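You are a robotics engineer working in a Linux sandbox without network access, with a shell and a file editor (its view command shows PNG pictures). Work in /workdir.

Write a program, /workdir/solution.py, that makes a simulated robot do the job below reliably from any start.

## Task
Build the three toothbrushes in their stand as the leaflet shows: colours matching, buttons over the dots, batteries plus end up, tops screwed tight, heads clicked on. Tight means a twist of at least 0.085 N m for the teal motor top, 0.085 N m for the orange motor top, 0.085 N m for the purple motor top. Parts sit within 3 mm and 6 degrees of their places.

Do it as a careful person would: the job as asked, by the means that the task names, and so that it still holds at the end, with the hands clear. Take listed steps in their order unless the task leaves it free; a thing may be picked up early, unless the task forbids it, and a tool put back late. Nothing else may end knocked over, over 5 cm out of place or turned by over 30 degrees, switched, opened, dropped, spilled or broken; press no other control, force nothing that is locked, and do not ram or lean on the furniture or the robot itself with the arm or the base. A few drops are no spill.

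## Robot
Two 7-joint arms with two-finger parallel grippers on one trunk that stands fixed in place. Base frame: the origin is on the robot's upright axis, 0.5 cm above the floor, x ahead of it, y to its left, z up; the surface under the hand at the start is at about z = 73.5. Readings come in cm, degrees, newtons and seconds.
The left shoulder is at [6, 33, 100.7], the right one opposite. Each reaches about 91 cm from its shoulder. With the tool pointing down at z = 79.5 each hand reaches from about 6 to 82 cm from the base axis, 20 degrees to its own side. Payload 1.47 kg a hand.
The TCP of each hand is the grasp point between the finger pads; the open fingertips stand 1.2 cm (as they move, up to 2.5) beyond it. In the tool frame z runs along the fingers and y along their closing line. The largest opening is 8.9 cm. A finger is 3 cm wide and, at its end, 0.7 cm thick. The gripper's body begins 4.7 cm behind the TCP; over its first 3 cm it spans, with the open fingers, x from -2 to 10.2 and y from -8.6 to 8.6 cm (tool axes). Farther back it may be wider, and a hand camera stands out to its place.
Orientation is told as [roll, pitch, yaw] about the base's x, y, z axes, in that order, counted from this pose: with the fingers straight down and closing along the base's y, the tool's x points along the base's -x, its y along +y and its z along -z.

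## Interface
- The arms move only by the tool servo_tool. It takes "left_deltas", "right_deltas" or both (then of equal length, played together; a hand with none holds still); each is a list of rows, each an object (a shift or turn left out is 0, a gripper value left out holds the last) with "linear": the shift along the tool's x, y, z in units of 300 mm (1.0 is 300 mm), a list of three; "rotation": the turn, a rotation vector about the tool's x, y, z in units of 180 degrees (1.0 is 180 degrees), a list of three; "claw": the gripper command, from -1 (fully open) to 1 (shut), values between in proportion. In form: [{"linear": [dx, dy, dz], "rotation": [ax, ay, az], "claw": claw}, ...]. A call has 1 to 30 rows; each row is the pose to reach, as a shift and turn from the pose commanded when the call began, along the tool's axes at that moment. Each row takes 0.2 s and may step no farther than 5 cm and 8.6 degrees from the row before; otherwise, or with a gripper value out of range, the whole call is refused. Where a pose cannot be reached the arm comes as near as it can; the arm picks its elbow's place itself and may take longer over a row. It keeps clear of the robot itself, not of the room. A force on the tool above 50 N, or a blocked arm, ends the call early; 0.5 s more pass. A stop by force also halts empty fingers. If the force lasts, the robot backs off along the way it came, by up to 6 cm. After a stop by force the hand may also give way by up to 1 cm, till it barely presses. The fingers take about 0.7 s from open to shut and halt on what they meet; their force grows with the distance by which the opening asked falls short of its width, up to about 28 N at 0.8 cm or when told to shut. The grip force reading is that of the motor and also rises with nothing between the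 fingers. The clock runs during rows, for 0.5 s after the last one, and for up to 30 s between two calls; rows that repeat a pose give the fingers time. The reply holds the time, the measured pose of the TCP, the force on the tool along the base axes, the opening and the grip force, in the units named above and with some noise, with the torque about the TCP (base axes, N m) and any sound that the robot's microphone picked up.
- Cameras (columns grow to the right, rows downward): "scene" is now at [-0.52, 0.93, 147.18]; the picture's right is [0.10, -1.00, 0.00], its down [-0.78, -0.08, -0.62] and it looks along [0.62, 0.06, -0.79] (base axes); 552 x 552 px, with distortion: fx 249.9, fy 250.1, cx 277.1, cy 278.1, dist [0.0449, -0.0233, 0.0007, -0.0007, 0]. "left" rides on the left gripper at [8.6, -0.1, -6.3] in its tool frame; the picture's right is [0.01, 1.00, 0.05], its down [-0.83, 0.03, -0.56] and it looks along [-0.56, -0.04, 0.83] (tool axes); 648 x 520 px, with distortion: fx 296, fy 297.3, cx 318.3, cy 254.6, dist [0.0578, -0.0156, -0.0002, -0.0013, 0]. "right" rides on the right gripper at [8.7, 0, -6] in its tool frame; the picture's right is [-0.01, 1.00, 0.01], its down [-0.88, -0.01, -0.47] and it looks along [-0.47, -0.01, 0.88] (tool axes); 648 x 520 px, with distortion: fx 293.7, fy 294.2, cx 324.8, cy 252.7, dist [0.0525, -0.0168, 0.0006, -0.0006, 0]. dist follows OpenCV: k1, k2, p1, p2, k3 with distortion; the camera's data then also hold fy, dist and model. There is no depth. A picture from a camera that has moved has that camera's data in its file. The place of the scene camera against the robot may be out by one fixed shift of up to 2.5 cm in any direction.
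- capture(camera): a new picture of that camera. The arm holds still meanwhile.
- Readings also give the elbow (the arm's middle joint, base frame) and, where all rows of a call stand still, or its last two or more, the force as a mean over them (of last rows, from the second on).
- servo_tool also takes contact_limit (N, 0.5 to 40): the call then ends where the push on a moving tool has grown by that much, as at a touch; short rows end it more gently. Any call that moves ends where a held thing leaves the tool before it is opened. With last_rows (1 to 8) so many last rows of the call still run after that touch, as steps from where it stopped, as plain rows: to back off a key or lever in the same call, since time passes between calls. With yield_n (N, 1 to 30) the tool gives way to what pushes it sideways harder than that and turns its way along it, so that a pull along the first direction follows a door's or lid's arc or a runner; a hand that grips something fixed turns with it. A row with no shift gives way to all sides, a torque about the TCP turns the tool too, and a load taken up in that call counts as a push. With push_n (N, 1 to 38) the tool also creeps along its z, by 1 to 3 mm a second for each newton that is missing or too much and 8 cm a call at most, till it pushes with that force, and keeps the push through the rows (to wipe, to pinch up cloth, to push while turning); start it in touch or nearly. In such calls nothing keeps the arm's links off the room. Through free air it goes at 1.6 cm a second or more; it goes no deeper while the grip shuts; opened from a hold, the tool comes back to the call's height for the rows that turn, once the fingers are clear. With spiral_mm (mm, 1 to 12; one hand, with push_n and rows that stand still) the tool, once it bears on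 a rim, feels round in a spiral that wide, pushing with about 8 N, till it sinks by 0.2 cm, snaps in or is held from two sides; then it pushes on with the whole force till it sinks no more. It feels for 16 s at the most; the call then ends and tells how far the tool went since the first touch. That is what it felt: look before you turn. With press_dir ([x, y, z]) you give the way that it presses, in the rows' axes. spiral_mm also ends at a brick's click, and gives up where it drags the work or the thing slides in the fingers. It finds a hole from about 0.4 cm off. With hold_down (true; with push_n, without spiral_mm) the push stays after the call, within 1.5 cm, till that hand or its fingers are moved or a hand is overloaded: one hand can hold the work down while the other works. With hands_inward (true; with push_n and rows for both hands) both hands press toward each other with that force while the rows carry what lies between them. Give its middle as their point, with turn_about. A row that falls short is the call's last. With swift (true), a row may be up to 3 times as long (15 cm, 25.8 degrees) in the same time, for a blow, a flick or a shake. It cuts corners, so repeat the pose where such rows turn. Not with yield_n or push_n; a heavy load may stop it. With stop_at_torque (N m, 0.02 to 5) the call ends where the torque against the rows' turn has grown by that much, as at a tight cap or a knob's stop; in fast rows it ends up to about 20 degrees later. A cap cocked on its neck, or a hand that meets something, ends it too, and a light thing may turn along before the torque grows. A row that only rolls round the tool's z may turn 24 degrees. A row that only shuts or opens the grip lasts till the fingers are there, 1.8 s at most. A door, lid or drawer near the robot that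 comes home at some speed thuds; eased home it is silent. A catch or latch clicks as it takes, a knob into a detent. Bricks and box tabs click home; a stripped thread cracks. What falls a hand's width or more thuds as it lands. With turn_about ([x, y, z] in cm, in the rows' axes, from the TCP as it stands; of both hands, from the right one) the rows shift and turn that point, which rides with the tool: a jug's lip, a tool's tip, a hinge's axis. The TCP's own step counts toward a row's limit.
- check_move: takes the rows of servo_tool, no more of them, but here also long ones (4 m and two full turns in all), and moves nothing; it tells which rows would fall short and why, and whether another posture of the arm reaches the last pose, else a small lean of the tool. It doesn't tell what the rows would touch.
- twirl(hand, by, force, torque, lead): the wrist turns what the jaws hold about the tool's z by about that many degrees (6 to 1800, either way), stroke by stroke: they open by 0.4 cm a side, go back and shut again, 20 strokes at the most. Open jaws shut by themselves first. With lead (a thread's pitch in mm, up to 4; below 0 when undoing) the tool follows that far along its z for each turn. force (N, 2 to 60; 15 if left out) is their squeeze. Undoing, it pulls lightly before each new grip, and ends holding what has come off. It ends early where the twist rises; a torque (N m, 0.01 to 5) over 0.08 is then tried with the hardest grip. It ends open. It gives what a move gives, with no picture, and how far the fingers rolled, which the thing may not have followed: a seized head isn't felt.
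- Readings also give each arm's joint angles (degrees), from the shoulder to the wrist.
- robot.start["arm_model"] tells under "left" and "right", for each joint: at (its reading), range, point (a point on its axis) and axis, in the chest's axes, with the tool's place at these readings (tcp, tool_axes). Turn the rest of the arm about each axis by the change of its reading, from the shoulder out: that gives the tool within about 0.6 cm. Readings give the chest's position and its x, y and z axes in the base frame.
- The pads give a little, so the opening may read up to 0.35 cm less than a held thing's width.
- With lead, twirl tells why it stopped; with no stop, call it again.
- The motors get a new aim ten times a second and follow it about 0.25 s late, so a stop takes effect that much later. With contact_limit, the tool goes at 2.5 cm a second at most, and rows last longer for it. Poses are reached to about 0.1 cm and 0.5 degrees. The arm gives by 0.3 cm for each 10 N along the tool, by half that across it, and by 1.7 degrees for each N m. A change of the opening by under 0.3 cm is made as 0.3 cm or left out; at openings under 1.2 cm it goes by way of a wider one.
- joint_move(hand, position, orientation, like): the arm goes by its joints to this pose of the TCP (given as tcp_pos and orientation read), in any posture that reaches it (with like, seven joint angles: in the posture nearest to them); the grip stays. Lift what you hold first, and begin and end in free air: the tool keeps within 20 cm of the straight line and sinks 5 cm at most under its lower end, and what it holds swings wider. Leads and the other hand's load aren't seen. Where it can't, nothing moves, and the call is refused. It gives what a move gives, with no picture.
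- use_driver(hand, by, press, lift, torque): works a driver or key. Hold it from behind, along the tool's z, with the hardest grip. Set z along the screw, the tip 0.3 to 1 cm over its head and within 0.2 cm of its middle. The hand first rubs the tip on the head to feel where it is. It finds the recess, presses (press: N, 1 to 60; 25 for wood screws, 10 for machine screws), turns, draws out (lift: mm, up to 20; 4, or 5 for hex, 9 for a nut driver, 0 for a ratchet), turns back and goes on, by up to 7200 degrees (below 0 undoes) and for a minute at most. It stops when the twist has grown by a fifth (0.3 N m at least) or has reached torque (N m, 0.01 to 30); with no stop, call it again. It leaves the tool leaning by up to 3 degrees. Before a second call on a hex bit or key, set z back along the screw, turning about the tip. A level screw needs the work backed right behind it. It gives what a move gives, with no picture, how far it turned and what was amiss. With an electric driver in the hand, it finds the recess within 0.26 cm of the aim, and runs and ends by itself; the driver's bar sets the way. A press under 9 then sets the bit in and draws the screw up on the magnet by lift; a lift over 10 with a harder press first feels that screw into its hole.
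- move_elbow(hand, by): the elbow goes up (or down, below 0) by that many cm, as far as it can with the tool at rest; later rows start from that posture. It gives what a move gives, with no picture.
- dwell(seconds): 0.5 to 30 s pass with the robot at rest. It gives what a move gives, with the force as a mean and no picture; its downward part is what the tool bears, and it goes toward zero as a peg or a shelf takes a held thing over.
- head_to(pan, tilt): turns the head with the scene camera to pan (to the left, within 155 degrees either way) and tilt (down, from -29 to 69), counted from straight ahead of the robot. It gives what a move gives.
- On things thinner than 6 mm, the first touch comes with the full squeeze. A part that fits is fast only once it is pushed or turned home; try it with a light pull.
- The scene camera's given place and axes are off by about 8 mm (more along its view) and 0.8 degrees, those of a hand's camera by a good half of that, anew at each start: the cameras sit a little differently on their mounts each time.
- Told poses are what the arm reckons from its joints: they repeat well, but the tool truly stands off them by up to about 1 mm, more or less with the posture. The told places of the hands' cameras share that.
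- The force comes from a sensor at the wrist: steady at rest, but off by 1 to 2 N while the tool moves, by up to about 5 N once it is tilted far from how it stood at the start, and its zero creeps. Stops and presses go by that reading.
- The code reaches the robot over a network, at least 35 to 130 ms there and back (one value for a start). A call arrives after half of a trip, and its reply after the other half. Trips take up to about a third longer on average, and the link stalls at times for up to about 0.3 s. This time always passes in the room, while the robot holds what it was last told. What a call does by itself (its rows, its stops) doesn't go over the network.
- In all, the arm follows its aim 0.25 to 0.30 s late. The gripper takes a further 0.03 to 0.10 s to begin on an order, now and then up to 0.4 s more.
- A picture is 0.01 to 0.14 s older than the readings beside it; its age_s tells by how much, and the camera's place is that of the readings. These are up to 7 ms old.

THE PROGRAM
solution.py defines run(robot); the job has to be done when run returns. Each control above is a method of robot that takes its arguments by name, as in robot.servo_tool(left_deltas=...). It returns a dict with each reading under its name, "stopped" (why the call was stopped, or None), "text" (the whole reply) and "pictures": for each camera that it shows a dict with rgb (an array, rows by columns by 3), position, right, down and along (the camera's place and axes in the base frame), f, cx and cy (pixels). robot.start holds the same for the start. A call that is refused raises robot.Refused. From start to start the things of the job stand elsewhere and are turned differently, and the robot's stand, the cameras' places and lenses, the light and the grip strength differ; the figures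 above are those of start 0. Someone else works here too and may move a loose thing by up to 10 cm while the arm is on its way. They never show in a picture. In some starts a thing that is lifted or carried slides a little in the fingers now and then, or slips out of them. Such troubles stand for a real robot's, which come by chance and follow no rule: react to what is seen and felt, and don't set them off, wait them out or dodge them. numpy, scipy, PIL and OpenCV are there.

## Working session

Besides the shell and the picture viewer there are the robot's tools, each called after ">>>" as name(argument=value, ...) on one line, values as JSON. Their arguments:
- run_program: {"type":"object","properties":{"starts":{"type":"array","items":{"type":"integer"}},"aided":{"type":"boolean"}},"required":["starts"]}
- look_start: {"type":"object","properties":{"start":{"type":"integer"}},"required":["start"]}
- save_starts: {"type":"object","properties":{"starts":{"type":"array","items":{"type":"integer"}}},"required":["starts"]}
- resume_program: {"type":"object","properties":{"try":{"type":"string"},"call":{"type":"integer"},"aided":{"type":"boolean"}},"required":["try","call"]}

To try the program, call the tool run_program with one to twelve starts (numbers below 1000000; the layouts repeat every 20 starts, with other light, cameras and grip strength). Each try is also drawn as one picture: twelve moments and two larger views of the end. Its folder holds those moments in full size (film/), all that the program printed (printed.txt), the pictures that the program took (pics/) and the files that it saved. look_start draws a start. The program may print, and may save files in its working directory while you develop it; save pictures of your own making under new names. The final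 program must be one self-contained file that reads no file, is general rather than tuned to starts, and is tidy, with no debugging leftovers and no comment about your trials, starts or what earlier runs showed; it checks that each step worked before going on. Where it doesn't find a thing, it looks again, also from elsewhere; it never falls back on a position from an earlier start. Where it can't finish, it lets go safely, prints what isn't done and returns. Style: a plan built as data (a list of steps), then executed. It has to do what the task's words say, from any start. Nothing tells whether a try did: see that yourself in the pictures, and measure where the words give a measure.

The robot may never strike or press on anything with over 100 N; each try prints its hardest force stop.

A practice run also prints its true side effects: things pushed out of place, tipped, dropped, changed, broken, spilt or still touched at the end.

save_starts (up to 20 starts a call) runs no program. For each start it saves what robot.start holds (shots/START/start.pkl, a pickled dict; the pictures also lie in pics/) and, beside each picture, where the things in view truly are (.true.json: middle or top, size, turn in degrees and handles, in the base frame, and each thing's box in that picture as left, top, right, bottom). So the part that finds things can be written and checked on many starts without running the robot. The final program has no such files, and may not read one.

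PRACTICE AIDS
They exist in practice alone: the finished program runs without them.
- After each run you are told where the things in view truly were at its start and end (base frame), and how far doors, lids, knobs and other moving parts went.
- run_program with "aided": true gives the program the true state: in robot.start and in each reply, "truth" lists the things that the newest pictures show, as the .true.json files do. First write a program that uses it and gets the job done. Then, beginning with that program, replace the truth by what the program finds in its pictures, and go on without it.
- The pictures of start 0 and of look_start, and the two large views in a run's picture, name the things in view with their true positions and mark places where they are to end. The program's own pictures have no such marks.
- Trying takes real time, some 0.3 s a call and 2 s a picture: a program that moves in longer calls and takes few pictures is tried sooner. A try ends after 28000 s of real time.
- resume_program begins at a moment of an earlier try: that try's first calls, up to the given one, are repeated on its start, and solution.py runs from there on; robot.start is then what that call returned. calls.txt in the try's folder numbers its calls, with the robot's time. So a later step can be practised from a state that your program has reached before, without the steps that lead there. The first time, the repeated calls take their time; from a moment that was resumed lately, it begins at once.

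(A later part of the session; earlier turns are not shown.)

```bash
cd /workdir && sed -n 830,1420p solution.py
```

```text
SENSOR = (0, 0, -16)  # where the force is measured
HEADROOM = 8.8  # over the table, clear of all loose parts
TRAVEL_MARGIN = 1.2
GIVE = 0.03  # of the arm, for each newton


class Link:
    """The robot's controls, with its newest readings."""

    def __init__(self, robot):
        self.robot = robot
        self.state = dict(robot.start)
        self.clicks = 0  # how many the microphone has picked up

    def __call__(self, control, **arguments):
        try:
            reply = getattr(self.robot, control)(**arguments)
        except self.robot.Refused as refusal:
            raise Setback(f"{control} was refused: {refusal}") from None
        self.state.update(reply)
        self.clicks += any(sound in str(reply.get("heard")) for sound in ("snap", "click"))
        return reply


class Chain:
    """Kinematics of one arm, for many postures at once."""

    def __init__(self, model, chest):
        self.zero = np.array(model["at"])
        self.low, self.high = (np.array(model["range"]) + [7, -7]).T
        self.low[3] = 38  # short of the stretched elbow, where the arm would lock
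        self.points = apply(chest, model["point"])
        self.axes = np.array(model["axis"]) @ chest[:3, :3].T
        self.tool = chest @ frame(np.transpose(model["tool_axes"]), model["tcp"])
        self.shoulder = self.points[0]

    def forward(self, postures):
        """The tool's poses, and a point and the axis of each joint."""
        rotation, origin = np.tile(np.eye(3), (len(postures), 1, 1)), 0
        points, axes = [], []
        for point, axis, angles in zip(self.points, self.axes, np.radians(postures - self.zero).T):
            points.append(rotation @ point + origin)
            axes.append(rotation @ axis)
            rotation = rotation @ Rotation.from_rotvec(np.outer(angles, axis)).as_matrix()
            origin = points[-1] - rotation @ point
        moved = np.tile(np.eye(4), (len(postures), 1, 1))
        moved[:, :3, :3], moved[:, :3, 3] = rotation, origin
        return moved @ self.tool, np.stack(points, 1), np.stack(axes, 1)

    def follow(self, postures, goals, tidy_steps=0):
        """The postures that lead from these to the goals, and which of them get there.

        During the tidy steps the elbow is also drawn to its highest place.
        """
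        postures, goals = np.array(postures, float), np.array(goals)
        for step in range(tidy_steps + 12):
            tools, points, axes = self.forward(postures)
            twist = Rotation.from_matrix(goals[:, :3, :3] @ tools[:, :3, :3].mT).as_rotvec()
            error = np.hstack([goals[:, :3, 3] - tools[:, :3, 3], 30 * twist])
            jacobian = np.dstack([np.cross(axes, tools[:, None, :3, 3] - points), 30 * axes]).mT
            pull = np.radians(postures) * [0, 0, -0.6, 0, -0.08, 0, 0] * (step < tidy_steps)
            rest = error[..., None] - jacobian @ pull[..., None]
            damped = jacobian @ jacobian.mT + 0.3 * np.eye(6)
            change = np.degrees(pull + (jacobian.mT @ np.linalg.solve(damped, rest))[..., 0])
            postures += change / np.maximum(1, abs(change).max(1, keepdims=True) / 25)
            if step < tidy_steps:
                postures[:, 6] = wrap(postures[:, 6])
            postures[:, :6] = np.clip(postures, self.low, self.high)[:, :6]
        return postures, (norm(error, axis=1) < 0.05) & (abs(postures[:, 6]) < self.high[6])

    def solve(self, goals):
        """The most natural posture for each goal, and which goals are in reach."""
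        wrists = [(0, 50), (75, 50), (-75, 50), (0, -35)]
        goals = np.repeat(goals, len(wrists), axis=0)
        seeds = np.tile([0.0, 20, 0, 110, 0, 0, 0], (len(goals), 1))
        seeds[:, 0] = heading((goals[:, :3, 3] - self.shoulder).T) * self.axes[0, 2]
        seeds[:, 4:6] = wrists * (len(goals) // len(wrists))
        roll = self.forward(seeds)[0][:, :3, :3].mT @ goals[:, :3, :3]
        roll = heading([roll[:, 0, 0] + roll[:, 1, 1], roll[:, 1, 0] - roll[:, 0, 1]])
        seeds[:, 6] = roll * np.sign(self.axes[6] @ self.tool[:3, 2])
        postures, reached = self.follow(seeds, goals, tidy_steps=20)
        cost = np.where(reached, abs(postures) @ [0, 0, 1, 0, 0.2, 0, 0.1], np.inf)
        best = cost.reshape(-1, len(wrists)).argmin(1) + np.arange(0, len(goals), len(wrists))
        return postures[best], reached[best] & (abs(postures[best, 2]) < 70)


def hand_boxes(gap):
    """The gripper as boxes (low and high corner) in the tool's frame; the pads come first."""
    half = gap / 2
    tip = np.sqrt(5.5 ** 2 - (half - 0.9) ** 2) - 3  # the fingers swing on 5.5 cm links
    boxes = []
    for width, inner, outer, back, front in [(PAD, 0, 0.7, 4, 0), (0.85, 0.7, 1.4, 4, 0.5),
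                                             (1.5, 0, 2.7, 5.6, 3.8), (1.5, 0, 5.4, 8.5, 5.3)]:
        boxes.append([(-width, half + inner, tip - back), (width, half + outer, tip - front)])
        boxes.append([(-width, -half - outer, tip - back), (width, -half - inner, tip - front)])
    return np.array(boxes + [
        [(-3, -5.8, -7.5), (3, 5.8, -4.6)],  # palm
        [(-4, -6.5, -16), (4, 6.5, -7.5)],  # body
        [(-5.5, -2.2, -12.5), (8, 2.2, -8)],  # plug and camera bracket
        [(7, -2.4, -10.7), (11.9, 2.4, -5.7)],  # camera
    ])


def hand_clearance(tools, boxes, obstacles):
    """For each pose of the tool, the distance from its boxes to the nearest obstacle point."""
    middles, halves = boxes.mean(1), (boxes[:, 1] - boxes[:, 0]) / 2
    clearances = []
    for tool in tools:
        near = apply(inv(tool), obstacles[norm(obstacles - tool[:3, 3], axis=1) < 22])
        outside = np.maximum(abs(near[:, None] - middles) - halves, 0)
        clearances.append(norm(outside, axis=2).min(initial=5))
    return np.array(clearances)


def lowest(tools, boxes):
    """For each pose of the tool, the height of the lowest corner of its boxes."""
    tools = np.reshape(tools, (-1, 4, 4))
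    up, halves = tools[:, 2, :3], (boxes[:, 1] - boxes[:, 0]) / 2
    return (up @ boxes.mean(1).T - abs(up) @ halves.T).min(1) + tools[:, 2, 3]


def shares(steps):
    """How much of a move each row has done, for a move of about so many steps."""
    count = int(np.clip(np.ceil(steps), 1, 30))
    return np.arange(1, count + 1) / count


class Arm:
    """One arm with its gripper and its camera."""

    def __init__(self, link, side, world):
        self.link, self.side, self.world = link, side, world
        chest = frame(np.transpose(link.state["chest axes"]), link.state["chest position"])
        self.chain = Chain(link.state["arm_model"][side], chest)
        self.outward = np.sign(self.chain.shoulder[1])
        self.berth = self.chain.shoulder + [28, 16 * self.outward, 1]
        self.aim = self.pose  # the commanded pose, which rows count from
        self.mount = np.eye(4)  # corrects the told place and axes of the camera
        self.held = None  # the part between the fingers
        self.hold = None  # its pose in the tool's frame
        self.hold_view = None  # shows it there
        self.failed = []  # poses of the tool that did not work out

    def read(self, name):
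        return self.link.state[f"{self.side}_{name}"]

    @property
    def pose(self):
        rotation = Rotation.from_euler("xyz", self.read("orientation"), degrees=True)
        return frame(rotation.as_matrix(), self.read("tcp_pos")) @ DOWN

    @property
    def posture(self):
        return np.array(self.read("joint angles"))

    @property
    def gap(self):
        return self.read("finger_gap")

    @property
    def still_holds(self):
        return self.held is not None and self.gap > 0.2

    def over(self, tool):
        """How much higher the hand is than this pose."""
        return self.pose[2, 3] - tool[2, 3]

    def distance(self, point):
        return norm(point[:2] - self.chain.shoulder[:2])

    def bearing(self, point):
        return heading(point[:2] - self.chain.shoulder[:2])

    def boxes(self):
        """The gripper as it is now, with what it holds."""
        if not self.held:
            return hand_boxes(self.gap)
        points = apply(self.hold, self.world.scale * HULLS[self.held.kind])
        return np.vstack([hand_boxes(self.gap), [[points.min(0), points.max(0)]]])

    def clearance(self, postures, boxes, obstacles):
        """For each posture, how far hand, wrist and forearm keep from the obstacles."""
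        tools, points, axes = self.chain.forward(np.array(postures))
        tcp, along, wrist = tools[:, :3, 3], tools[:, :3, 2], points[:, 5]
        clearances = hand_clearance(tools, boxes, obstacles)
        for start, end, radius in [(tcp - 18 * along, tcp - 25 * along, 5.0),
                                   (wrist - 3 * axes[:, 5], wrist + 3 * axes[:, 5], 5.5),
                                   (wrist, points[:, 3], 5.5)]:
            span, offsets = (end - start)[:, None], obstacles[::3] - start[:, None]
            share = np.clip((offsets * span).sum(2) / (span ** 2).sum(2), 0, 1)
            to_things = norm(offsets - share[..., None] * span, axis=2).min(1, initial=20)
            to_table = np.minimum(start[:, 2], end[:, 2]) - self.world.table
            clearances = np.minimum(clearances, np.minimum(to_things, to_table) - radius)
        return clearances

    def rate(self, tools, boxes, obstacles, lift=0.0):
        """How awkward each pose of the tool is (infinite if impossible), and the postures above."""
        tools = np.reshape(tools, (-1, 4, 4))
        costs, postures = np.full(len(tools), np.inf), np.zeros((len(tools), 7))
        wrists = tools[:, :3, 3] - 28 * tools[:, :3, 2]
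        likely = ((norm(wrists - self.chain.shoulder, axis=1) < 72)
                  & (lowest(tools, boxes[:4]) > self.world.table + 0.1)
                  & (lowest(tools, boxes[4:]) > self.world.table + 0.8))
        if likely.any():
            low, reached = self.chain.solve(tools[likely])
            high, lifted = self.chain.follow(low, shift(z=lift) @ tools[likely])
            room = np.minimum(*(self.clearance(end, boxes, obstacles) for end in (low, high)))
            spare = np.minimum(high - self.chain.low, self.chain.high - high).min(1)
            straight_wrist = np.minimum(abs(low[:, 5]), abs(high[:, 5]))
            cost = (np.maximum(2 - room, 0) ** 2 + np.maximum(1 - spare / 15, 0)
                    + np.maximum(2 - straight_wrist / 10, 0) + abs(high[:, 2]) / 60)
            costs[likely] = np.where(reached & lifted & (room > 0.25), cost, np.inf)
            postures[likely] = high
        costs += np.maximum(20 - wrists[:, 0], 0) / 2  # near the trunk
        for tool in self.failed:
            costs += 3 * (abs((tools - tool)[:, :3] / [0.3, 0.3, 0.3, 9]).max((1, 2)) < 1)
        return costs, postures

    def travel(self, goal, posture=None):
        """Go through free air to a pose, rising as far as the things on the way demand."""
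        self.failed.append(goal)
        if posture is None:
            (posture,), (reached,) = self.chain.solve([goal])
            if not reached:
                raise Setback(f"a pose is out of the {self.side} hand's reach")
        for floor in (HEADROOM, 13, 17, 21, 25, 30):
            up, down = self.ascent(self.posture, floor), self.ascent(posture, floor)[::-1]
            if self.is_free(up[-1], down[0]):
                break
        else:
            raise Setback(f"the {self.side} hand has no free way")
        stops = [stop for start, end in pairwise(up + down) for stop in self.legs(start, end)]
        for stop in stops[:-1]:
            self.hop(stop)
        self.hop(posture, goal)
        self.failed.pop()

    def hop(self, posture, tool=None, splits=4):
        """Move by the joints; where the robot finds no way, in two halves."""
        if tool is None:
            (tool,) = self.chain.forward(posture[None])[0]
        angles = Rotation.from_matrix((tool @ DOWN)[:3, :3]).as_euler("xyz", degrees=True)
        try:
            reply = self.link("joint_move", hand=self.side, position=tool[:3, 3].tolist(),
                              orientation=angles.tolist(), like=posture.tolist())
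        except Setback:
            if not splits:
                raise
            self.hop((self.posture + posture) / 2, None, splits - 1)
            self.hop(posture, tool, splits - 1)
            return
        self.aim = self.pose if reply["stopped"] else tool
        if reply["stopped"]:
            raise Setback(f"the arm {reply['stopped']}")

    def height(self, tools):
        """How far the hand and its load are over the table."""
        return lowest(tools, self.boxes()).min() - self.world.table

    def ascent(self, posture, floor):
        """Postures that lift the hand this high: straight up while it can, then by the shoulder."""
        postures, (tool,) = [posture], self.chain.forward(posture[None])[0]
        rises = np.arange(floor - self.height(tool), 0.8, -1)
        if len(rises):
            lifted, reached = self.chain.follow([posture] * len(rises),
                                                [shift(z=rise) @ tool for rise in rises])
            postures += list(lifted[reached][:1])
            lacking = rises[0] - rises[reached].max(initial=0)
            if lacking:
                postures.append(postures[-1] - [0, lacking, 0, 0, 0, 0, 0])
        return postures

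    def is_free(self, start, end):
        path = np.linspace(start, end, 3 + int(abs(end - start).max() / 2.5))
        height = self.height(self.chain.forward(path)[0])
        room = self.clearance(path, self.boxes(), self.world.obstacles())
        return height > CLUTTER_HEIGHT - 0.3 and room.min() > TRAVEL_MARGIN

    def legs(self, start, end):
        """Split a move so that the tool stays near the chord of each leg."""
        track = self.chain.forward(np.linspace(start, end, 11))[0][:, :3, 3]
        bulge = norm(track - np.linspace(track[0], track[-1], 11), axis=1).max()
        sag = track[[0, -1], 2].min() - track[:, 2].min()
        if bulge < 12 and sag < 3:
            return [end]
        return self.legs(start, (start + end) / 2) + self.legs((start + end) / 2, end)

    def servo(self, rows, **options):
        return self.link("servo_tool", **{f"{self.side}_deltas": rows}, **options)

    def slide(self, goal, step=2.0, **options):
        """Go to a nearby pose in a straight line; true if something stopped the hand."""
        move = inv(self.aim) @ goal
        linear, rotation = move[:3, 3], rotvec(move)
        if norm(rotation) < 0.4:  # finer than the arm can turn
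            rotation = np.zeros(3)
        rows = [{"linear": (linear * share / 30).tolist(),
                 "rotation": (rotation * share / 180).tolist()}
                for share in shares(max(norm(linear) / step, norm(rotation) / 5))]
        stopped = self.servo(rows, **options)["stopped"]
        self.aim = self.pose if stopped else self.aim @ shift(*linear) @ turn(*rotation)
        return bool(stopped) or norm(self.aim[:3, 3] - self.pose[:3, 3]) > 0.5
< truncated lines 303-305 >
...       self.slide(shift(z=height) @ self.aim, step=1.0)

    def nudge(self):
        """Push down lightly."""
        self.servo([{"linear": [0, 0, 0]}] * 8, push_n=10, press_dir=(-self.aim[2, :3]).tolist())
        self.aim = self.pose

    def press(self, force, depth):
        """Press down step by step, keeping to the vertical, till something clicks; true if so."""
        start, clicks, idle = self.pose, self.link.clicks, self.read("wrist_force")[2]
        upright = start
        for _ in range(16):
            lacking = force + idle - self.read("wrist_force")[2]
            if self.link.clicks > clicks or lacking < 2 or (start - upright)[2, 3] > depth:
                break
            step = np.clip(lacking * GIVE, 0.12, 0.3)
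            self.slide(shift(z=-step) @ upright @ inv(self.pose) @ self.aim, step=0.1)
            upright = shift(z=(self.pose - start)[2, 3]) @ start
        self.slide(upright, step=0.2)
        return self.link.clicks > clicks

    def swing(self, point, angle, step, **options):
        """Turn about the vertical through a point, along a thread; gives the angle turned."""
        start, up = self.pose, self.aim[2, :3]
        rows = [{"linear": (up * THREAD_PITCH * part / 360 / 30).tolist(),
                 "rotation": (up * part / 180).tolist()}
                for part in angle * shares(abs(angle) / step)]
        reply = self.servo(rows, turn_about=apply(inv(self.aim), point).tolist(), **options)
        goal = shift(z=THREAD_PITCH * angle / 360) @ turned_about(point, angle, self.aim)
        self.aim = self.pose if reply["stopped"] else goal
        return rotvec(self.pose @ inv(start))[2]

    def twist(self, foot):
        """The torque about the vertical, in N m, of a gripped thing that stands at this point.

        It is taken about the line from there to the sensor, on which stray forces have no lever.
        """
        self.link("dwell", seconds=0.5)
        lever, line = (self.pose[:3, 3] - foot) / 100, apply(self.pose, SENSOR) - foot
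        return (self.read("ft_torque") + np.cross(lever, self.read("wrist_force"))) @ line / line[2]

    def set_gap(self, gap):
        self.servo([{"claw": 1 - 2 * min(gap, MAX_GAP) / MAX_GAP}])

    def look(self):
        """A picture by the hand's camera, once the arm has come to rest."""
        self.link("dwell", seconds=0.5)
        return View(self.link("capture", camera=self.side)["pictures"][self.side], self)

    @property
    def parked(self):
        return norm(self.pose[:3, 3] - self.berth) < 3

    def park(self):
        if not self.parked:
            self.travel(shift(*self.berth) @ turn(z=self.bearing(self.berth) + 180) @ DOWN)


# ------------------------------------------------------------------ planning

LIFT = 6.5  # how far over a resting part the hand comes and goes
OPENING = 1.5  # how much wider than a part the fingers open
LOOKING_GAP = 6.0
DETOUR = 2.0  # the cost of setting a part down on the way
LEANS = (0, 15, 30, 45, 55, 65, 75, 85, 98, 110, 125)  # of the fingers from a part's axis


@dataclass
class Grip:
    """A way for a hand to hold a part."""
    arm: Arm
    lean: float  # above 0 the camera is on the side of the part's tip
    grasp: np.ndarray  # the tool's pose in the part's frame
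    width: float  # of the part between the pads
    cost: float
    pose: np.ndarray = None  # of the part
    lift: float = 0.0
    posture: np.ndarray = None  # of the arm, that much higher
    before: "Grip" = None  # the same grip where the part was before

    @property
    def hover(self):
        return shift(z=self.lift) @ self.pose @ self.grasp


def cheapest(grips, count):
    """The best grips, no two of them with the same hand and lean."""
    best = {}
    for grip in sorted(grips, key=lambda grip: grip.cost):
        best.setdefault((grip.arm, grip.lean), grip)
    return list(best.values())[:count]


class Planner:
    """Chooses grips, places to set parts down, and places to look from."""

    def __init__(self, world, arms):
        self.world, self.arms = world, arms

    def grips(self, part, rest):
        """The ways to take hold of a part that rests like this."""
        size, standing = self.world.measures(part), rest[2, 2] > 0.8
        pads = hand_boxes(size.width + OPENING)[:4]
        leans = {side * lean for lean in LEANS for side in (1, -1) if lean < 70 or not standing}
        sides = [(turn(z=spin), 0) for spin in range(0, 360, 15)]
        if part.kind == "head":  # by its flats; off the pads' middle where its neighbour is near
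            ways = product(range(0, 360, 90), (0, -0.7, 0.7) if standing else [0])
            sides = [(shift(y=-0.42) @ turn(z=spin) @ shift(off), abs(off) + 0.7 * (not spin % 180))
                     for spin, off in ways]
        for lean, (side, extra) in product(sorted(leans), sides):
            sine, cosine = np.sin(np.radians(lean)), np.cos(np.radians(lean))
            fingers = turn(y=lean) @ DOWN @ shift(z=-TIP)
            upward, rolled = (rest @ side)[2, :2] * np.sign(lean)
            if standing:
                tips = shift(-sine, 0, size.grip_standing + PAD * abs(sine))
                cost = abs(lean) / 20 + extra
            elif upward > 0.75 and abs(rolled) < 0.14:  # as far round it as the table allows
                depth = size.width / 2 - 0.1 - PAD * abs(cosine)
                tips = shift(-np.sign(lean) * depth, 0, size.grip_lying)
                short = self.world.table + 0.25 - lowest(rest @ side @ tips @ fingers, pads)[0]
                tips = shift(np.sign(lean) * max(short, 0) / upward) @ tips
                cost = abs(abs(lean) - 70) / 40 + 0.5 * (lean < 0)
            else:
                continue
            for arm in self.arms:
                yield Grip(arm, lean, side @ tips @ fingers, size.width, cost)

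    def end_grips(self, part):
        """Grips by both ends, for a lying part that has no room at its sides."""
        length = self.world.measures(part).length
        for arm, lean, side, off in product(self.arms, (0, -8, 8, -15, 15), (-90, 90),
                                            (0, -0.7, 0.7, -1.3, 1.3)):
            tool = (shift(*self.world.middle(part)) @ turn(z=heading(part.pose[:, 2]) + side)
                    @ turn(y=lean) @ DOWN @ shift(off))
            tool[2, 3] += self.world.table + 0.2 - lowest(tool, hand_boxes(length))[0]
            yield Grip(arm, lean, inv(part.pose) @ tool, length, 4 + abs(lean) / 15 + 2 * abs(off))

    def at(self, part, grips, poses, seated=False, lift=LIFT):
        """Those of the grips that are possible with the part at any of the poses."""
        obstacles = self.world.obstacles(part, *self.world.brush(part.colour) * seated)
        groups, possible = {}, []
        for grip, pose in product(grips, poses):
            groups.setdefault((grip.arm, grip.width), []).append((grip, pose))
        for (arm, width), pairs in groups.items():
            rated = arm.rate([pose @ grip.grasp for grip, pose in pairs],
                             hand_boxes(width + OPENING), obstacles, lift)
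            possible += [replace(grip, cost=grip.cost + cost, pose=pose, lift=lift, posture=posture,
                                 before=grip)
                         for (grip, pose), cost, posture in zip(pairs, *rated) if cost < np.inf]
        return possible

    def at_seat(self, part, grips):
        seats = spun(self.world.seat(part), 360 if part.has_front else 15)
        grips = [grip for grip in grips if grip.width == self.world.measures(part).width]
        return self.at(part, grips if part.has_front else cheapest(grips, 40), seats, seated=True,
                       lift=self.world.measures(part).sunk + 2)

    def spots(self, part, start):
        """Some roomy spots on the way to the stand, if possible in reach of both hands."""
        spots, rooms = self.world.free_spots(part)
        way = norm(spots - start[:2], axis=1) + norm(spots - self.world.stand[:2, 3], axis=1)
        far = np.max([norm(spots - arm.chain.shoulder[:2], axis=1) for arm in self.arms], axis=0)
        costs, chosen = way / 20 - np.minimum(rooms, 9) + np.maximum(far - 60, 0) / 2, []
        for spot in spots[np.argsort(costs)]:
            if all(norm(spot - other) > 7 for other in chosen):
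                chosen.append(spot)
        return chosen[:8]

    def stopovers(self, part, rest, start):
        """Poses at which to set a part down so that it rests like this, the best first."""
        middle = apply(rest, [0, 0, self.world.measures(part).length / 2]) * [1, 1, 0]
        return [shift(*spot) @ turn(z=yaw) @ shift(*-middle) @ rest
                for spot in self.spots(part, start) for yaw in range(0, 360, 45)]

    def picks(self, part):
        grips = [*self.grips(part, part.pose), *([] if part.standing else self.end_grips(part))]
        return self.at(part, grips, [part.pose])

    def blocker(self, part):
        """The loose neighbour that has to make way before a hand can take a part, if any."""
        def distance(other):
            return norm(self.world.body(other) - self.world.middle(part) - [0, 0, 7], axis=1).min()

        near = [other for other in self.world.known(part)
                if not other.mounted and distance(other) < 9]
        return min(near, key=distance) if near and not self.picks(part) else None

    def route(self, part, aside=False):
        """The grip with which to put a part down next, and whether that is at its seat."""
        picks, ways = self.picks(part), []
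        ready = part.kind == "top" or part.standing and (part.facing_known or not part.has_front)
        if ready and not aside:
            ways = [(grip.cost + abs(grip.posture - grip.before.posture).max() / 300, grip, True)
                    for grip in self.at_seat(part, picks)]
        lying = max(RESTS[part.kind], key=lambda rest: rest[2, :3] @ part.pose[2, :3])
        for rest in map(self.world.resting, [UPRIGHT] + [lying] * (not part.standing)):
            if any(cost < DETOUR + 1 for cost, _, _ in ways):
                break
            poses = self.stopovers(part, rest, part.pose[:3, 3])
            onward = self.grips(part, rest)
            if rest[2, 2] > 0.8 or part.kind == "top":
                onward = self.at_seat(part, onward)
            else:
                onward = [replace(grip, cost=25) for grip in onward if grip.lean == 55]
            firsts = self.at(part, cheapest(picks, 4 if part.standing else 16), poses)
            seconds = self.at(part, cheapest(onward, 4), poses)
            for rank, pose in enumerate(poses):
                rest_cost = min((grip.cost for grip in seconds if grip.pose is pose), default=50)
                ways += [(DETOUR + grip.cost / 2 + rest_cost + rank / 60, grip, False)
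                         for grip in firsts if grip.pose is pose]
        if not ways:
            raise Setback(f"no hand can take the {part}")
        return min(ways, key=itemgetter(0))[1:]

    def way_out(self, arm):
        """The grip with which a hand can set down what it holds."""
        grip = Grip(arm, 0, inv(arm.hold), arm.gap, 0)
        for rest in RESTS[arm.held.kind]:
            poses = self.stopovers(arm.held, self.world.resting(rest), arm.pose[:3, 3])
            if grips := self.at(arm.held, [grip], poses):
                return cheapest(grips, 1)[0]
        raise Setback(f"there is no place to set the {arm.held} down")

    def on_brush(self, part):
        """The possible grips on the uppermost part of a brush."""
        size = self.world.measures(part)
        pose = part.pose if part.has_front else self.world.seat(part)
        lift = size.length - size.grip_standing + 1.2
        if grips := self.at(part, self.grips(part, UPRIGHT), [pose], seated=True, lift=lift):
            return grips
        raise Setback(f"no hand gets at the {part}")

    def stroke(self, top):
        """A grip on a mounted top from which the hand can screw it down, and by what angle."""
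        ring = {(grip.arm, grip.lean, round(heading(grip.grasp[:, 1]) / 15) % 24): grip
                for grip in self.on_brush(top)}
        strokes = []
        for (arm, lean, index), first in ring.items():
            last, worst = first, first.cost
            for count in range(1, 11):
                grip = ring.get((arm, lean, (index - count) % 24))
                if grip is None or abs(grip.posture - last.posture).max() > 45:
                    break
                last, worst = grip, max(worst, grip.cost)
                strokes.append((worst + 12 / count, first, 15 * count))
        if not strokes:
            raise Setback(f"no hand can turn the {top}")
        return min(strokes, key=itemgetter(0))[1:]

    def stance(self, arms, options, gap, headroom):
        """The best of some poses for a hand, each with its cost: (arm, tool, posture) or None."""
        least, best = np.inf, None
        for arm in arms:
            boxes = arm.boxes() if arm.held else np.vstack([hand_boxes(gap), hand_boxes(0)])
            choices = [(tool, extra + 0.7 * arm.parked) for tool, extra in options(arm)
                       if lowest(tool, boxes) > self.world.table + headroom]
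            for batch in batched(sorted(choices, key=lambda choice: choice[1]), 20):
                tools, extras = zip(*batch)
                if extras[0] < least:
                    costs, postures = arm.rate(tools, boxes, self.world.obstacles())
                    for cost, tool, posture in zip(costs + extras, tools, postures):
                        if cost < least:
                            least, best = cost, (arm, tool, posture)
        return best

    def vantage(self, point, azimuth):
        """A stance from which a camera looks at a point from about this side."""
        def options(arm):
            for lean, yaw in product((0, 15, 30, 45), range(0, 360, 30)):
                tool = turn(z=arm.bearing(point)) @ turn(y=-lean) @ turn(z=yaw) @ DOWN
                for aside, slant in product(range(-90, 91, 30), (40, 25)):
                    ray = (turn(z=azimuth + aside) @ turn(y=slant))[:3, 2]
                    off = np.degrees(np.arccos(-ray @ tool[:3, :3] @ SIGHT))
                    for distance in (17, 20, 24, 29) * int(off < 22):
                        yield (shift(*point + distance * ray) @ tool @ shift(*-LENS),
                               (lean + off + 2 * abs(aside) - 2 * slant + 4 * distance) / 40)

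        arms = [arm for arm in self.arms if arm.held] or self.arms
        return self.stance(arms, options, LOOKING_GAP, HEADROOM)


# ------------------------------------------------------------------- the work

SNUG, TIGHT = 0.06, 0.15  # N m; the second is safely over the twist that is asked for
WIND_UP = 27.5  # how far a handle turns in its socket under that twist
THREAD = (240, 1200)  # a top has to get tight between these angles
# How far over its seat a part may be when it is let go, and when it has settled.
```

```bash
cd /workdir && sed -n 1420,1820p solution.py
```

```text
# How far over its seat a part may be when it is let go, and when it has settled.
RELEASE = {"handle": 0.3, "battery": 0.9, "top": 0.55, "head": 1.15}
SETTLED = {"handle": 0.25, "battery": 0.3, "top": 0.55, "head": 1.1}
PROBES = [shift(*turn(z=137.5 * k)[:3, 0] * np.sqrt(k) / 10) for k in range(12)]  # round a seat
NEAR_SEAT = np.array([0.3, 0.3, 0.4, 0.5, 0.5, 10])  # the slack of a mounted part

# Where each hand looks from: distance and angle from its shoulder, and its lean.
SURVEY = [(36, 15, 10), (50, 12, 45), (50, -15, 45), (50, -40, 45), (38, -48, 10), (36, -15, 10)]
# How each hand looks at the stand: its yaw, roll and pitch, and its distance.
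ORBIT = [(55, 15, 20, 13), (105, -15, -8, 12), (155, 0, 28, 19),
         (205, 18, -8, 12), (255, -15, 20, 13), (305, 0, -12, 18)]


class Assembler:
    """The steps of the job. Each checks its result and raises a Setback if that is amiss."""

    def __init__(self, robot):
        self.world, link = World(), Link(robot)
        self.arms = [Arm(link, side, self.world) for side in ("left", "right")]
        self.planner = Planner(self.world, self.arms)
        self.overview = []  # the views of the newest survey
        self.rounds = 0  # counts surveys and orbits, so that each looks from other places

    # Looking

    def bring(self, arm, tool, posture=None, gap=None):
        """Take a hand to a pose, with the other one out of its way."""
        for other in self.arms:
            if other is not arm:
                other.park()
        if gap is not None and not arm.held and arm.gap > gap + 0.3:
            arm.set_gap(gap)
        arm.travel(tool, posture)
        if gap is not None and not arm.held and arm.gap < gap - 0.3:
            arm.set_gap(gap)

    def sweep(self):
        """Views of the whole table."""
        views, aside = [], 6 * ((self.rounds + 1) % 3 - 1)
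        self.rounds += 1
        for arm, (distance, angle, lean) in product(self.arms, SURVEY):
            centre = shift(*arm.chain.shoulder[:2], self.world.table + 24.5)
            self.bring(arm, centre @ turn(z=angle * arm.outward + aside) @ shift(distance)
                       @ turn(z=180) @ turn(y=lean) @ DOWN, gap=0)
            views.append(arm.look())
        return views

    def look_at(self, point, azimuths):
        """Close views of a point from these sides, as far as the hands get there."""
        views = []
        for azimuth in azimuths:
            stance = self.planner.vantage(point, azimuth)
            if stance:
                self.bring(*stance, gap=LOOKING_GAP)
                views.append(stance[0].look())
        if not views:
            raise Setback("no camera gets near enough")
        return views

    def look_at_front(self, point):
        return self.look_at(point, heading(-self.world.stand[:, 1]) + np.array([-30, 30]))

    def survey(self):
        self.overview = self.sweep()
        if not self.world.find_stand(self.overview):
            raise Setback("the stand is not to be seen")
        self.world.find_leaflet(self.overview)

    def calibrate(self):
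        def options(arm):
            for lean, aside, back in product(range(0, 51, 10), (0, -25, 25), (0, 4, 8)):
                tool = (shift(*middle) @ turn(z=arm.bearing(middle)) @ turn(y=-lean)
                        @ turn(z=yaw + aside) @ turn(roll, pitch) @ shift(z=distance + back) @ DOWN)
                yield tool, (lean + abs(aside) + 3 * back) / 15

        views, middle = [], apply(self.world.stand, [0, -1, PLATE])
        for arm, (yaw, roll, pitch, distance) in product(self.arms[::-1], ORBIT):
            stance = self.planner.stance([arm], options, gap=0, headroom=10)
            if stance:
                self.bring(*stance, gap=0)
                views.append(arm.look())
        before = self.world.stand
        self.world.find_stand(views)
        unmoved = norm((self.world.stand - before)[:3, 3]) < 1.5
        if not unmoved:
            self.overview = self.sweep()
        agreeing = self.world.calibrate(views + self.overview)
        if min(sum(view.arm is arm for view in agreeing & set(views)) for arm in self.arms) < 4:
            raise Setback("the views of the stand do not agree")

    def find_things(self):
        self.world.find_things(self.overview)
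        missing = [str(part) for part in self.world.parts.values() if part.pose is None]
        if missing:
            self.overview = self.sweep()
            raise Setback(f"not to be seen: {', '.join(missing)}")

    def locate_stand(self):
        world = self.world
        views = self.look_at_front(world.stand[:3, 3])
        if world.confirm_stand(views):
            return
        if not (world.find_stand(views) or world.find_stand(self.sweep())):
            raise Setback("the stand is not to be seen")
        if not world.confirm_stand(self.look_at_front(world.stand[:3, 3])):
            raise Setback("the stand is not where it seemed to be")

    def locate(self, part):
        """Find out exactly how a loose part rests; false if it is nowhere on the table."""
        world = self.world
        for _ in range(3):
            if part.pose is None and not world.search(part, self.sweep()):
                break
            middle = world.middle(part)
            sides = [60, 180, 300] if part.kind == "handle" else [120, 240]
            nearest = min(self.arms, key=lambda arm: arm.distance(middle))
            views = self.look_at(middle, nearest.bearing(middle) + np.array(sides))
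            if world.confirm(part, views, world.slack(part, 0.5)):
                if part.has_front and part.standing:
                    world.find_front(part, views)
                return True
            world.search(part, views)
        return False

    def inspect(self, part):
        """Look at a part on its brush; gives its pose as seen from its seat, or None."""
        world = self.world
        views = self.look_at_front(world.middle(part))
        if not world.confirm_stand(views):
            raise Setback("the stand has moved")
        if not world.confirm(part, views, NEAR_SEAT):
            return None
        if part.has_front:
            world.find_front(part, views)
        off = inv(world.seat(part)) @ part.pose
        if part.upright and norm(off[:2, 3]) < 0.6:
            part.pose = world.seat(part) @ shift(z=off[2, 3]) @ turn(z=rotvec(off)[2])
        return off if off[2, 3] > -0.6 else None

    def is_seated(self, part):
        """Find a part, on the table or on its brush; true if it sits there as it should."""
        if not part.mounted:
            if self.locate(part):
                return False
            part.pose, part.mounted = self.world.seat(part), True
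        off = self.inspect(part)
        if off is None:
            part.pose, part.mounted = None, False
            raise Setback(f"the {part} is not to be seen")
        facing = not part.has_front or abs(rotvec(off)[2]) < 20
        return part.upright and facing and off[2, 3] < SETTLED[part.kind]

    # Carrying

    def close_on(self, part, grip):
        """Lower the open fingers round a part and shut them."""
        arm, tool = grip.arm, grip.pose @ grip.grasp
        if arm.slide(tool, step=0.5, contact_limit=6):
            arm.failed.append(tool)
            raise Setback(f"the fingers met something at the {part}")
        arm.set_gap(0)
        if abs(arm.gap - grip.width) > 0.4:
            raise Setback(f"the fingers missed the {part}")

    def release(self, arm):
        arm.set_gap(arm.gap + OPENING)
        arm.held = None
        arm.rise(LIFT - 1)

    def pick(self, part, grip):
        world, arm = self.world, grip.arm
        self.bring(arm, grip.hover, grip.posture, grip.width + OPENING)
        if not world.still_there(part, arm.look()):
            raise Setback(f"the {part} has moved")
        self.close_on(part, grip)
        arm.held, arm.hold, arm.hold_view = part, inv(grip.grasp), arm.look()
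        part.pose, part.mounted = None, False
        arm.rise(grip.lift)
        if not arm.still_holds:
            raise Setback(f"the {part} slipped out of the fingers")

    def check_hold(self, arm):
        """See whether the held part is still there, and how far it has slid; gives the view."""
        view = arm.look()
        if not arm.still_holds:
            raise Setback(f"the {arm.held} slipped out of the fingers")
        move = slippage(placed(self.world.pieces(arm.held), arm.hold), arm.hold_view, view)
        arm.hold, arm.hold_view = move @ arm.hold, view
        return view

    def lower(self, arm, goal, mouth, depth):
        """Lower the held part till it bears on something; gives the tool's pose for its goal."""
        tool = goal @ inv(arm.hold)
        arm.slide(shift(z=mouth + 0.7) @ tool, step=0.5, contact_limit=6)
        arm.slide(shift(z=depth) @ tool, step=0.15, contact_limit=4)
        return tool

    def set_down(self, part, grip, anyhow=False):
        """Carry the held part to a spot on the table and let go of it there, if that is free."""
        arm = grip.arm
        self.bring(arm, grip.hover, grip.posture)
        self.check_hold(arm)
        if arm.over(self.lower(arm, grip.pose, 0.5, -0.6)) > 1.2 and not anyhow:
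            self.world.blocks.append(apply(grip.pose, HULLS[part.kind]))
            raise Setback(f"something lies where the {part} was to be set down")
        part.pose = grip.pose
        self.release(arm)

    def set_on(self, part, grip):
        """Carry the held part to its seat, feel for the way in, and let go of it there."""
        world, arm, carrier = self.world, grip.arm, self.world.carrier(part)
        self.bring(arm, grip.hover, grip.posture)
        view, clicks = self.check_hold(arm), arm.link.clicks
        load = apply(arm.pose @ arm.hold, world.scale * HULLS[part.kind])
        if not (world.still_there(carrier, view, load) if carrier
                else world.confirm_stand([view], load)):
            raise Setback(f"the seat of the {part} has moved")
        goal, allowed = frame(grip.pose[:3, :3], world.seat(part)[:3, 3]), RELEASE[part.kind]
        for probe in PROBES:
            tool = self.lower(arm, probe @ goal, world.measures(part).sunk, allowed - 0.5)
            if arm.over(tool) > allowed and arm.still_holds:
                arm.nudge()
            if arm.over(tool) <= allowed and arm.still_holds:
                break
            arm.rise(0.7)
            self.check_hold(arm)
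        else:
            arm.failed.append(tool)
            raise Setback(f"the {part} did not go down to its seat")
        part.pose, part.mounted = goal, True
        if part.kind == "head":
            arm.press(36, depth=arm.over(tool) + 0.5)
            part.clicked = arm.link.clicks > clicks
        self.release(arm)

    def mount(self, part):
        for _ in range(5):
            if self.is_seated(part):
                return
            blocker = self.planner.blocker(part)
            load = blocker if blocker and self.locate(blocker) else part
            grip, seated = self.planner.route(load, aside=load is not part)
            self.pick(load, grip.before)
            (self.set_on if seated else self.set_down)(load, grip)
        raise Setback(f"the {part} is not seated")

    # Screwing and clicking

    def approach(self, part, grip):
        """Bring a hand over the uppermost part of a brush."""
        self.bring(grip.arm, grip.hover, grip.posture, grip.width + OPENING)
        if not self.world.still_there(part, grip.arm.look()):
            raise Setback(f"the {part} has moved")

    def tighten(self, top):
        """Screw a top down stroke by stroke, then turn the whole brush back to face the front."""
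        grip, sweep = self.planner.stroke(top)
        arm, foot = grip.arm, apply(self.world.socket(top.colour), [0, 0, 1])
        self.approach(top, grip)
        idle, twist, turned = arm.twist(foot), 0, 0
        self.close_on(top, grip)
        while twist < TIGHT:
            if top.screwed > THREAD[1]:
                raise Setback(f"the {top} does not get tight")
            if turned > sweep - 3:
                arm.set_gap(arm.gap + 1)
                turned -= arm.swing(foot, turned, 8)
                idle = arm.twist(foot)
                arm.set_gap(0)
            angle = arm.swing(foot, turned - sweep, 5, stop_at_torque=SNUG) if twist < 0.04 else 0
            angle += arm.swing(foot, -2.5 if twist < 0.1 else -1.5, 1.25)
            turned, top.screwed, twist = turned - angle, top.screwed - angle, arm.twist(foot) - idle
        if top.screwed < THREAD[0]:
            top.screwed -= arm.swing(foot, turned, 5)
            raise Setback(f"the {top} binds too early")
        unwound = arm.swing(foot, WIND_UP, 1, stop_at_torque=twist + SNUG)
        top.pose = self.world.seat(top)
        self.release(arm)
        if unwound < WIND_UP - 3:
            raise Setback("the handle jammed in its socket, which may have loosened the top")

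    def square(self, handle, tolerance=2.0):
        """Turn a brush in its socket till its button is over the dot, within about this angle."""
        uppermost = self.world.brush(handle.colour)[-1]
        for leeway in range(4):
            off = self.inspect(handle)
            if off is None or not handle.facing_known or abs(rotvec(off)[2]) > 30:
                raise Setback(f"the button of the {handle} is not to be seen")
            if abs(rotvec(off)[2]) < tolerance + leeway / 2:
                return
            grip, = cheapest(self.planner.on_brush(uppermost), 1)
            self.approach(uppermost, grip)
            self.close_on(uppermost, grip)
            grip.arm.swing(grip.pose[:3, 3], -rotvec(off)[2], 1, stop_at_torque=SNUG)
            uppermost.pose = uppermost.pose @ turn(z=-rotvec(off)[2])
            self.release(grip.arm)
        raise Setback(f"the button of the {handle} is not over its dot")

    def click(self, head):
        """Press on a head with the fingertips, unless it clicked as it was set on."""
        if head.clicked:
            return
        grip, = cheapest(self.planner.on_brush(head), 1)
        self.approach(head, grip)
        arm, tip = grip.arm, apply(head.pose, [0, 0, self.world.measures(head).length])
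        tool = frame(grip.hover[:3, :3], tip) @ shift(z=-TIP)
        arm.slide(shift(z=1.5) @ tool)
        arm.set_gap(0)
        arm.slide(shift(z=-1) @ tool, step=0.15, contact_limit=4)
        head.clicked = arm.press(43, depth=1.5)
        arm.rise(3)
        off = self.inspect(head)
        if off is None or off[2, 3] > (0.35 if head.clicked else 0.12):
            raise Setback(f"the {head} did not click")

    # After a setback

    def free_hands(self):
        """Take the hands away from the work, and set down what they carry."""
        for arm in self.arms:
            if not arm.still_holds:
                arm.held = None
                arm.set_gap(arm.gap + OPENING * (arm.read("grip_force") > 10))
            arm.rise(np.clip(20 - arm.height(arm.pose), 0, LIFT - 1))
        if self.world.extent is not None:
            self.locate_stand()
        for arm in self.arms:
            if arm.held:
                self.set_down(arm.held, self.planner.way_out(arm), anyhow=True)

    def withdraw(self):
        for arm in self.arms:
            arm.park()


# ------------------------------------------------------------------- the plan

ATTEMPTS = 4


@dataclass
class Step:
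    words: str
    action: callable
    arguments: tuple = ()


PREPARATION = [Step("survey the table", Assembler.survey),
               Step("calibrate the cameras on the stand", Assembler.calibrate),
               Step("find the parts", Assembler.find_things)]
LET_GO = Step("let go", Assembler.free_hands)
WITHDRAW = Step("take the hands clear", Assembler.withdraw)

# The leaflet's stages; each is done for all three brushes before the next.
STAGES = [[("stand the {} in its socket", Assembler.mount, "handle")],
          [("put the {} in, plus end up", Assembler.mount, "battery")],
          [("set the {} on", Assembler.mount, "top"),
           ("screw the {} tight", Assembler.tighten, "top"),
           ("turn the button of the {} over its dot", Assembler.square, "handle")],
          [("set the {} on", Assembler.mount, "head"),
           ("click the {} home", Assembler.click, "head")],
          [("see that the button of the {} is still over its dot",
            partial(Assembler.square, tolerance=4.5), "handle")]]


def assembly_plan(world):
    """The steps for all brushes, the farthest first so that no hand reaches over a taller one."""
    colours = sorted(COLOURS, key=lambda colour: -world.socket(colour)[0, 3])
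    return [Step(words.format(world.parts[kind, colour]), action, (world.parts[kind, colour],))
            for stage in STAGES for colour in colours for words, action, kind in stage]


def attempt(assembler, step):
    """Try a step a few times; true once it is done."""
    for repeat in range(ATTEMPTS):
        try:
            if repeat:
                assembler.free_hands()
            step.action(assembler, *step.arguments)
            return True
        except (Setback, ValueError, RuntimeError, cv2.error) as setback:
            print(f"Could not {step.words}: {setback}.")
    return False


def execute(assembler, plan):
    """Do the steps in their order; gives those that are left undone."""
    for index, step in enumerate(plan):
        if not attempt(assembler, step):
            attempt(assembler, LET_GO)
            return plan[index:]
    return []


def run(robot):
    assembler = Assembler(robot)
    undone = execute(assembler, PREPARATION) or execute(assembler, assembly_plan(assembler.world))
    undone += execute(assembler, [WITHDRAW])
    print("Not done: " + "; ".join(step.words for step in undone) if undone else "All done.")
```

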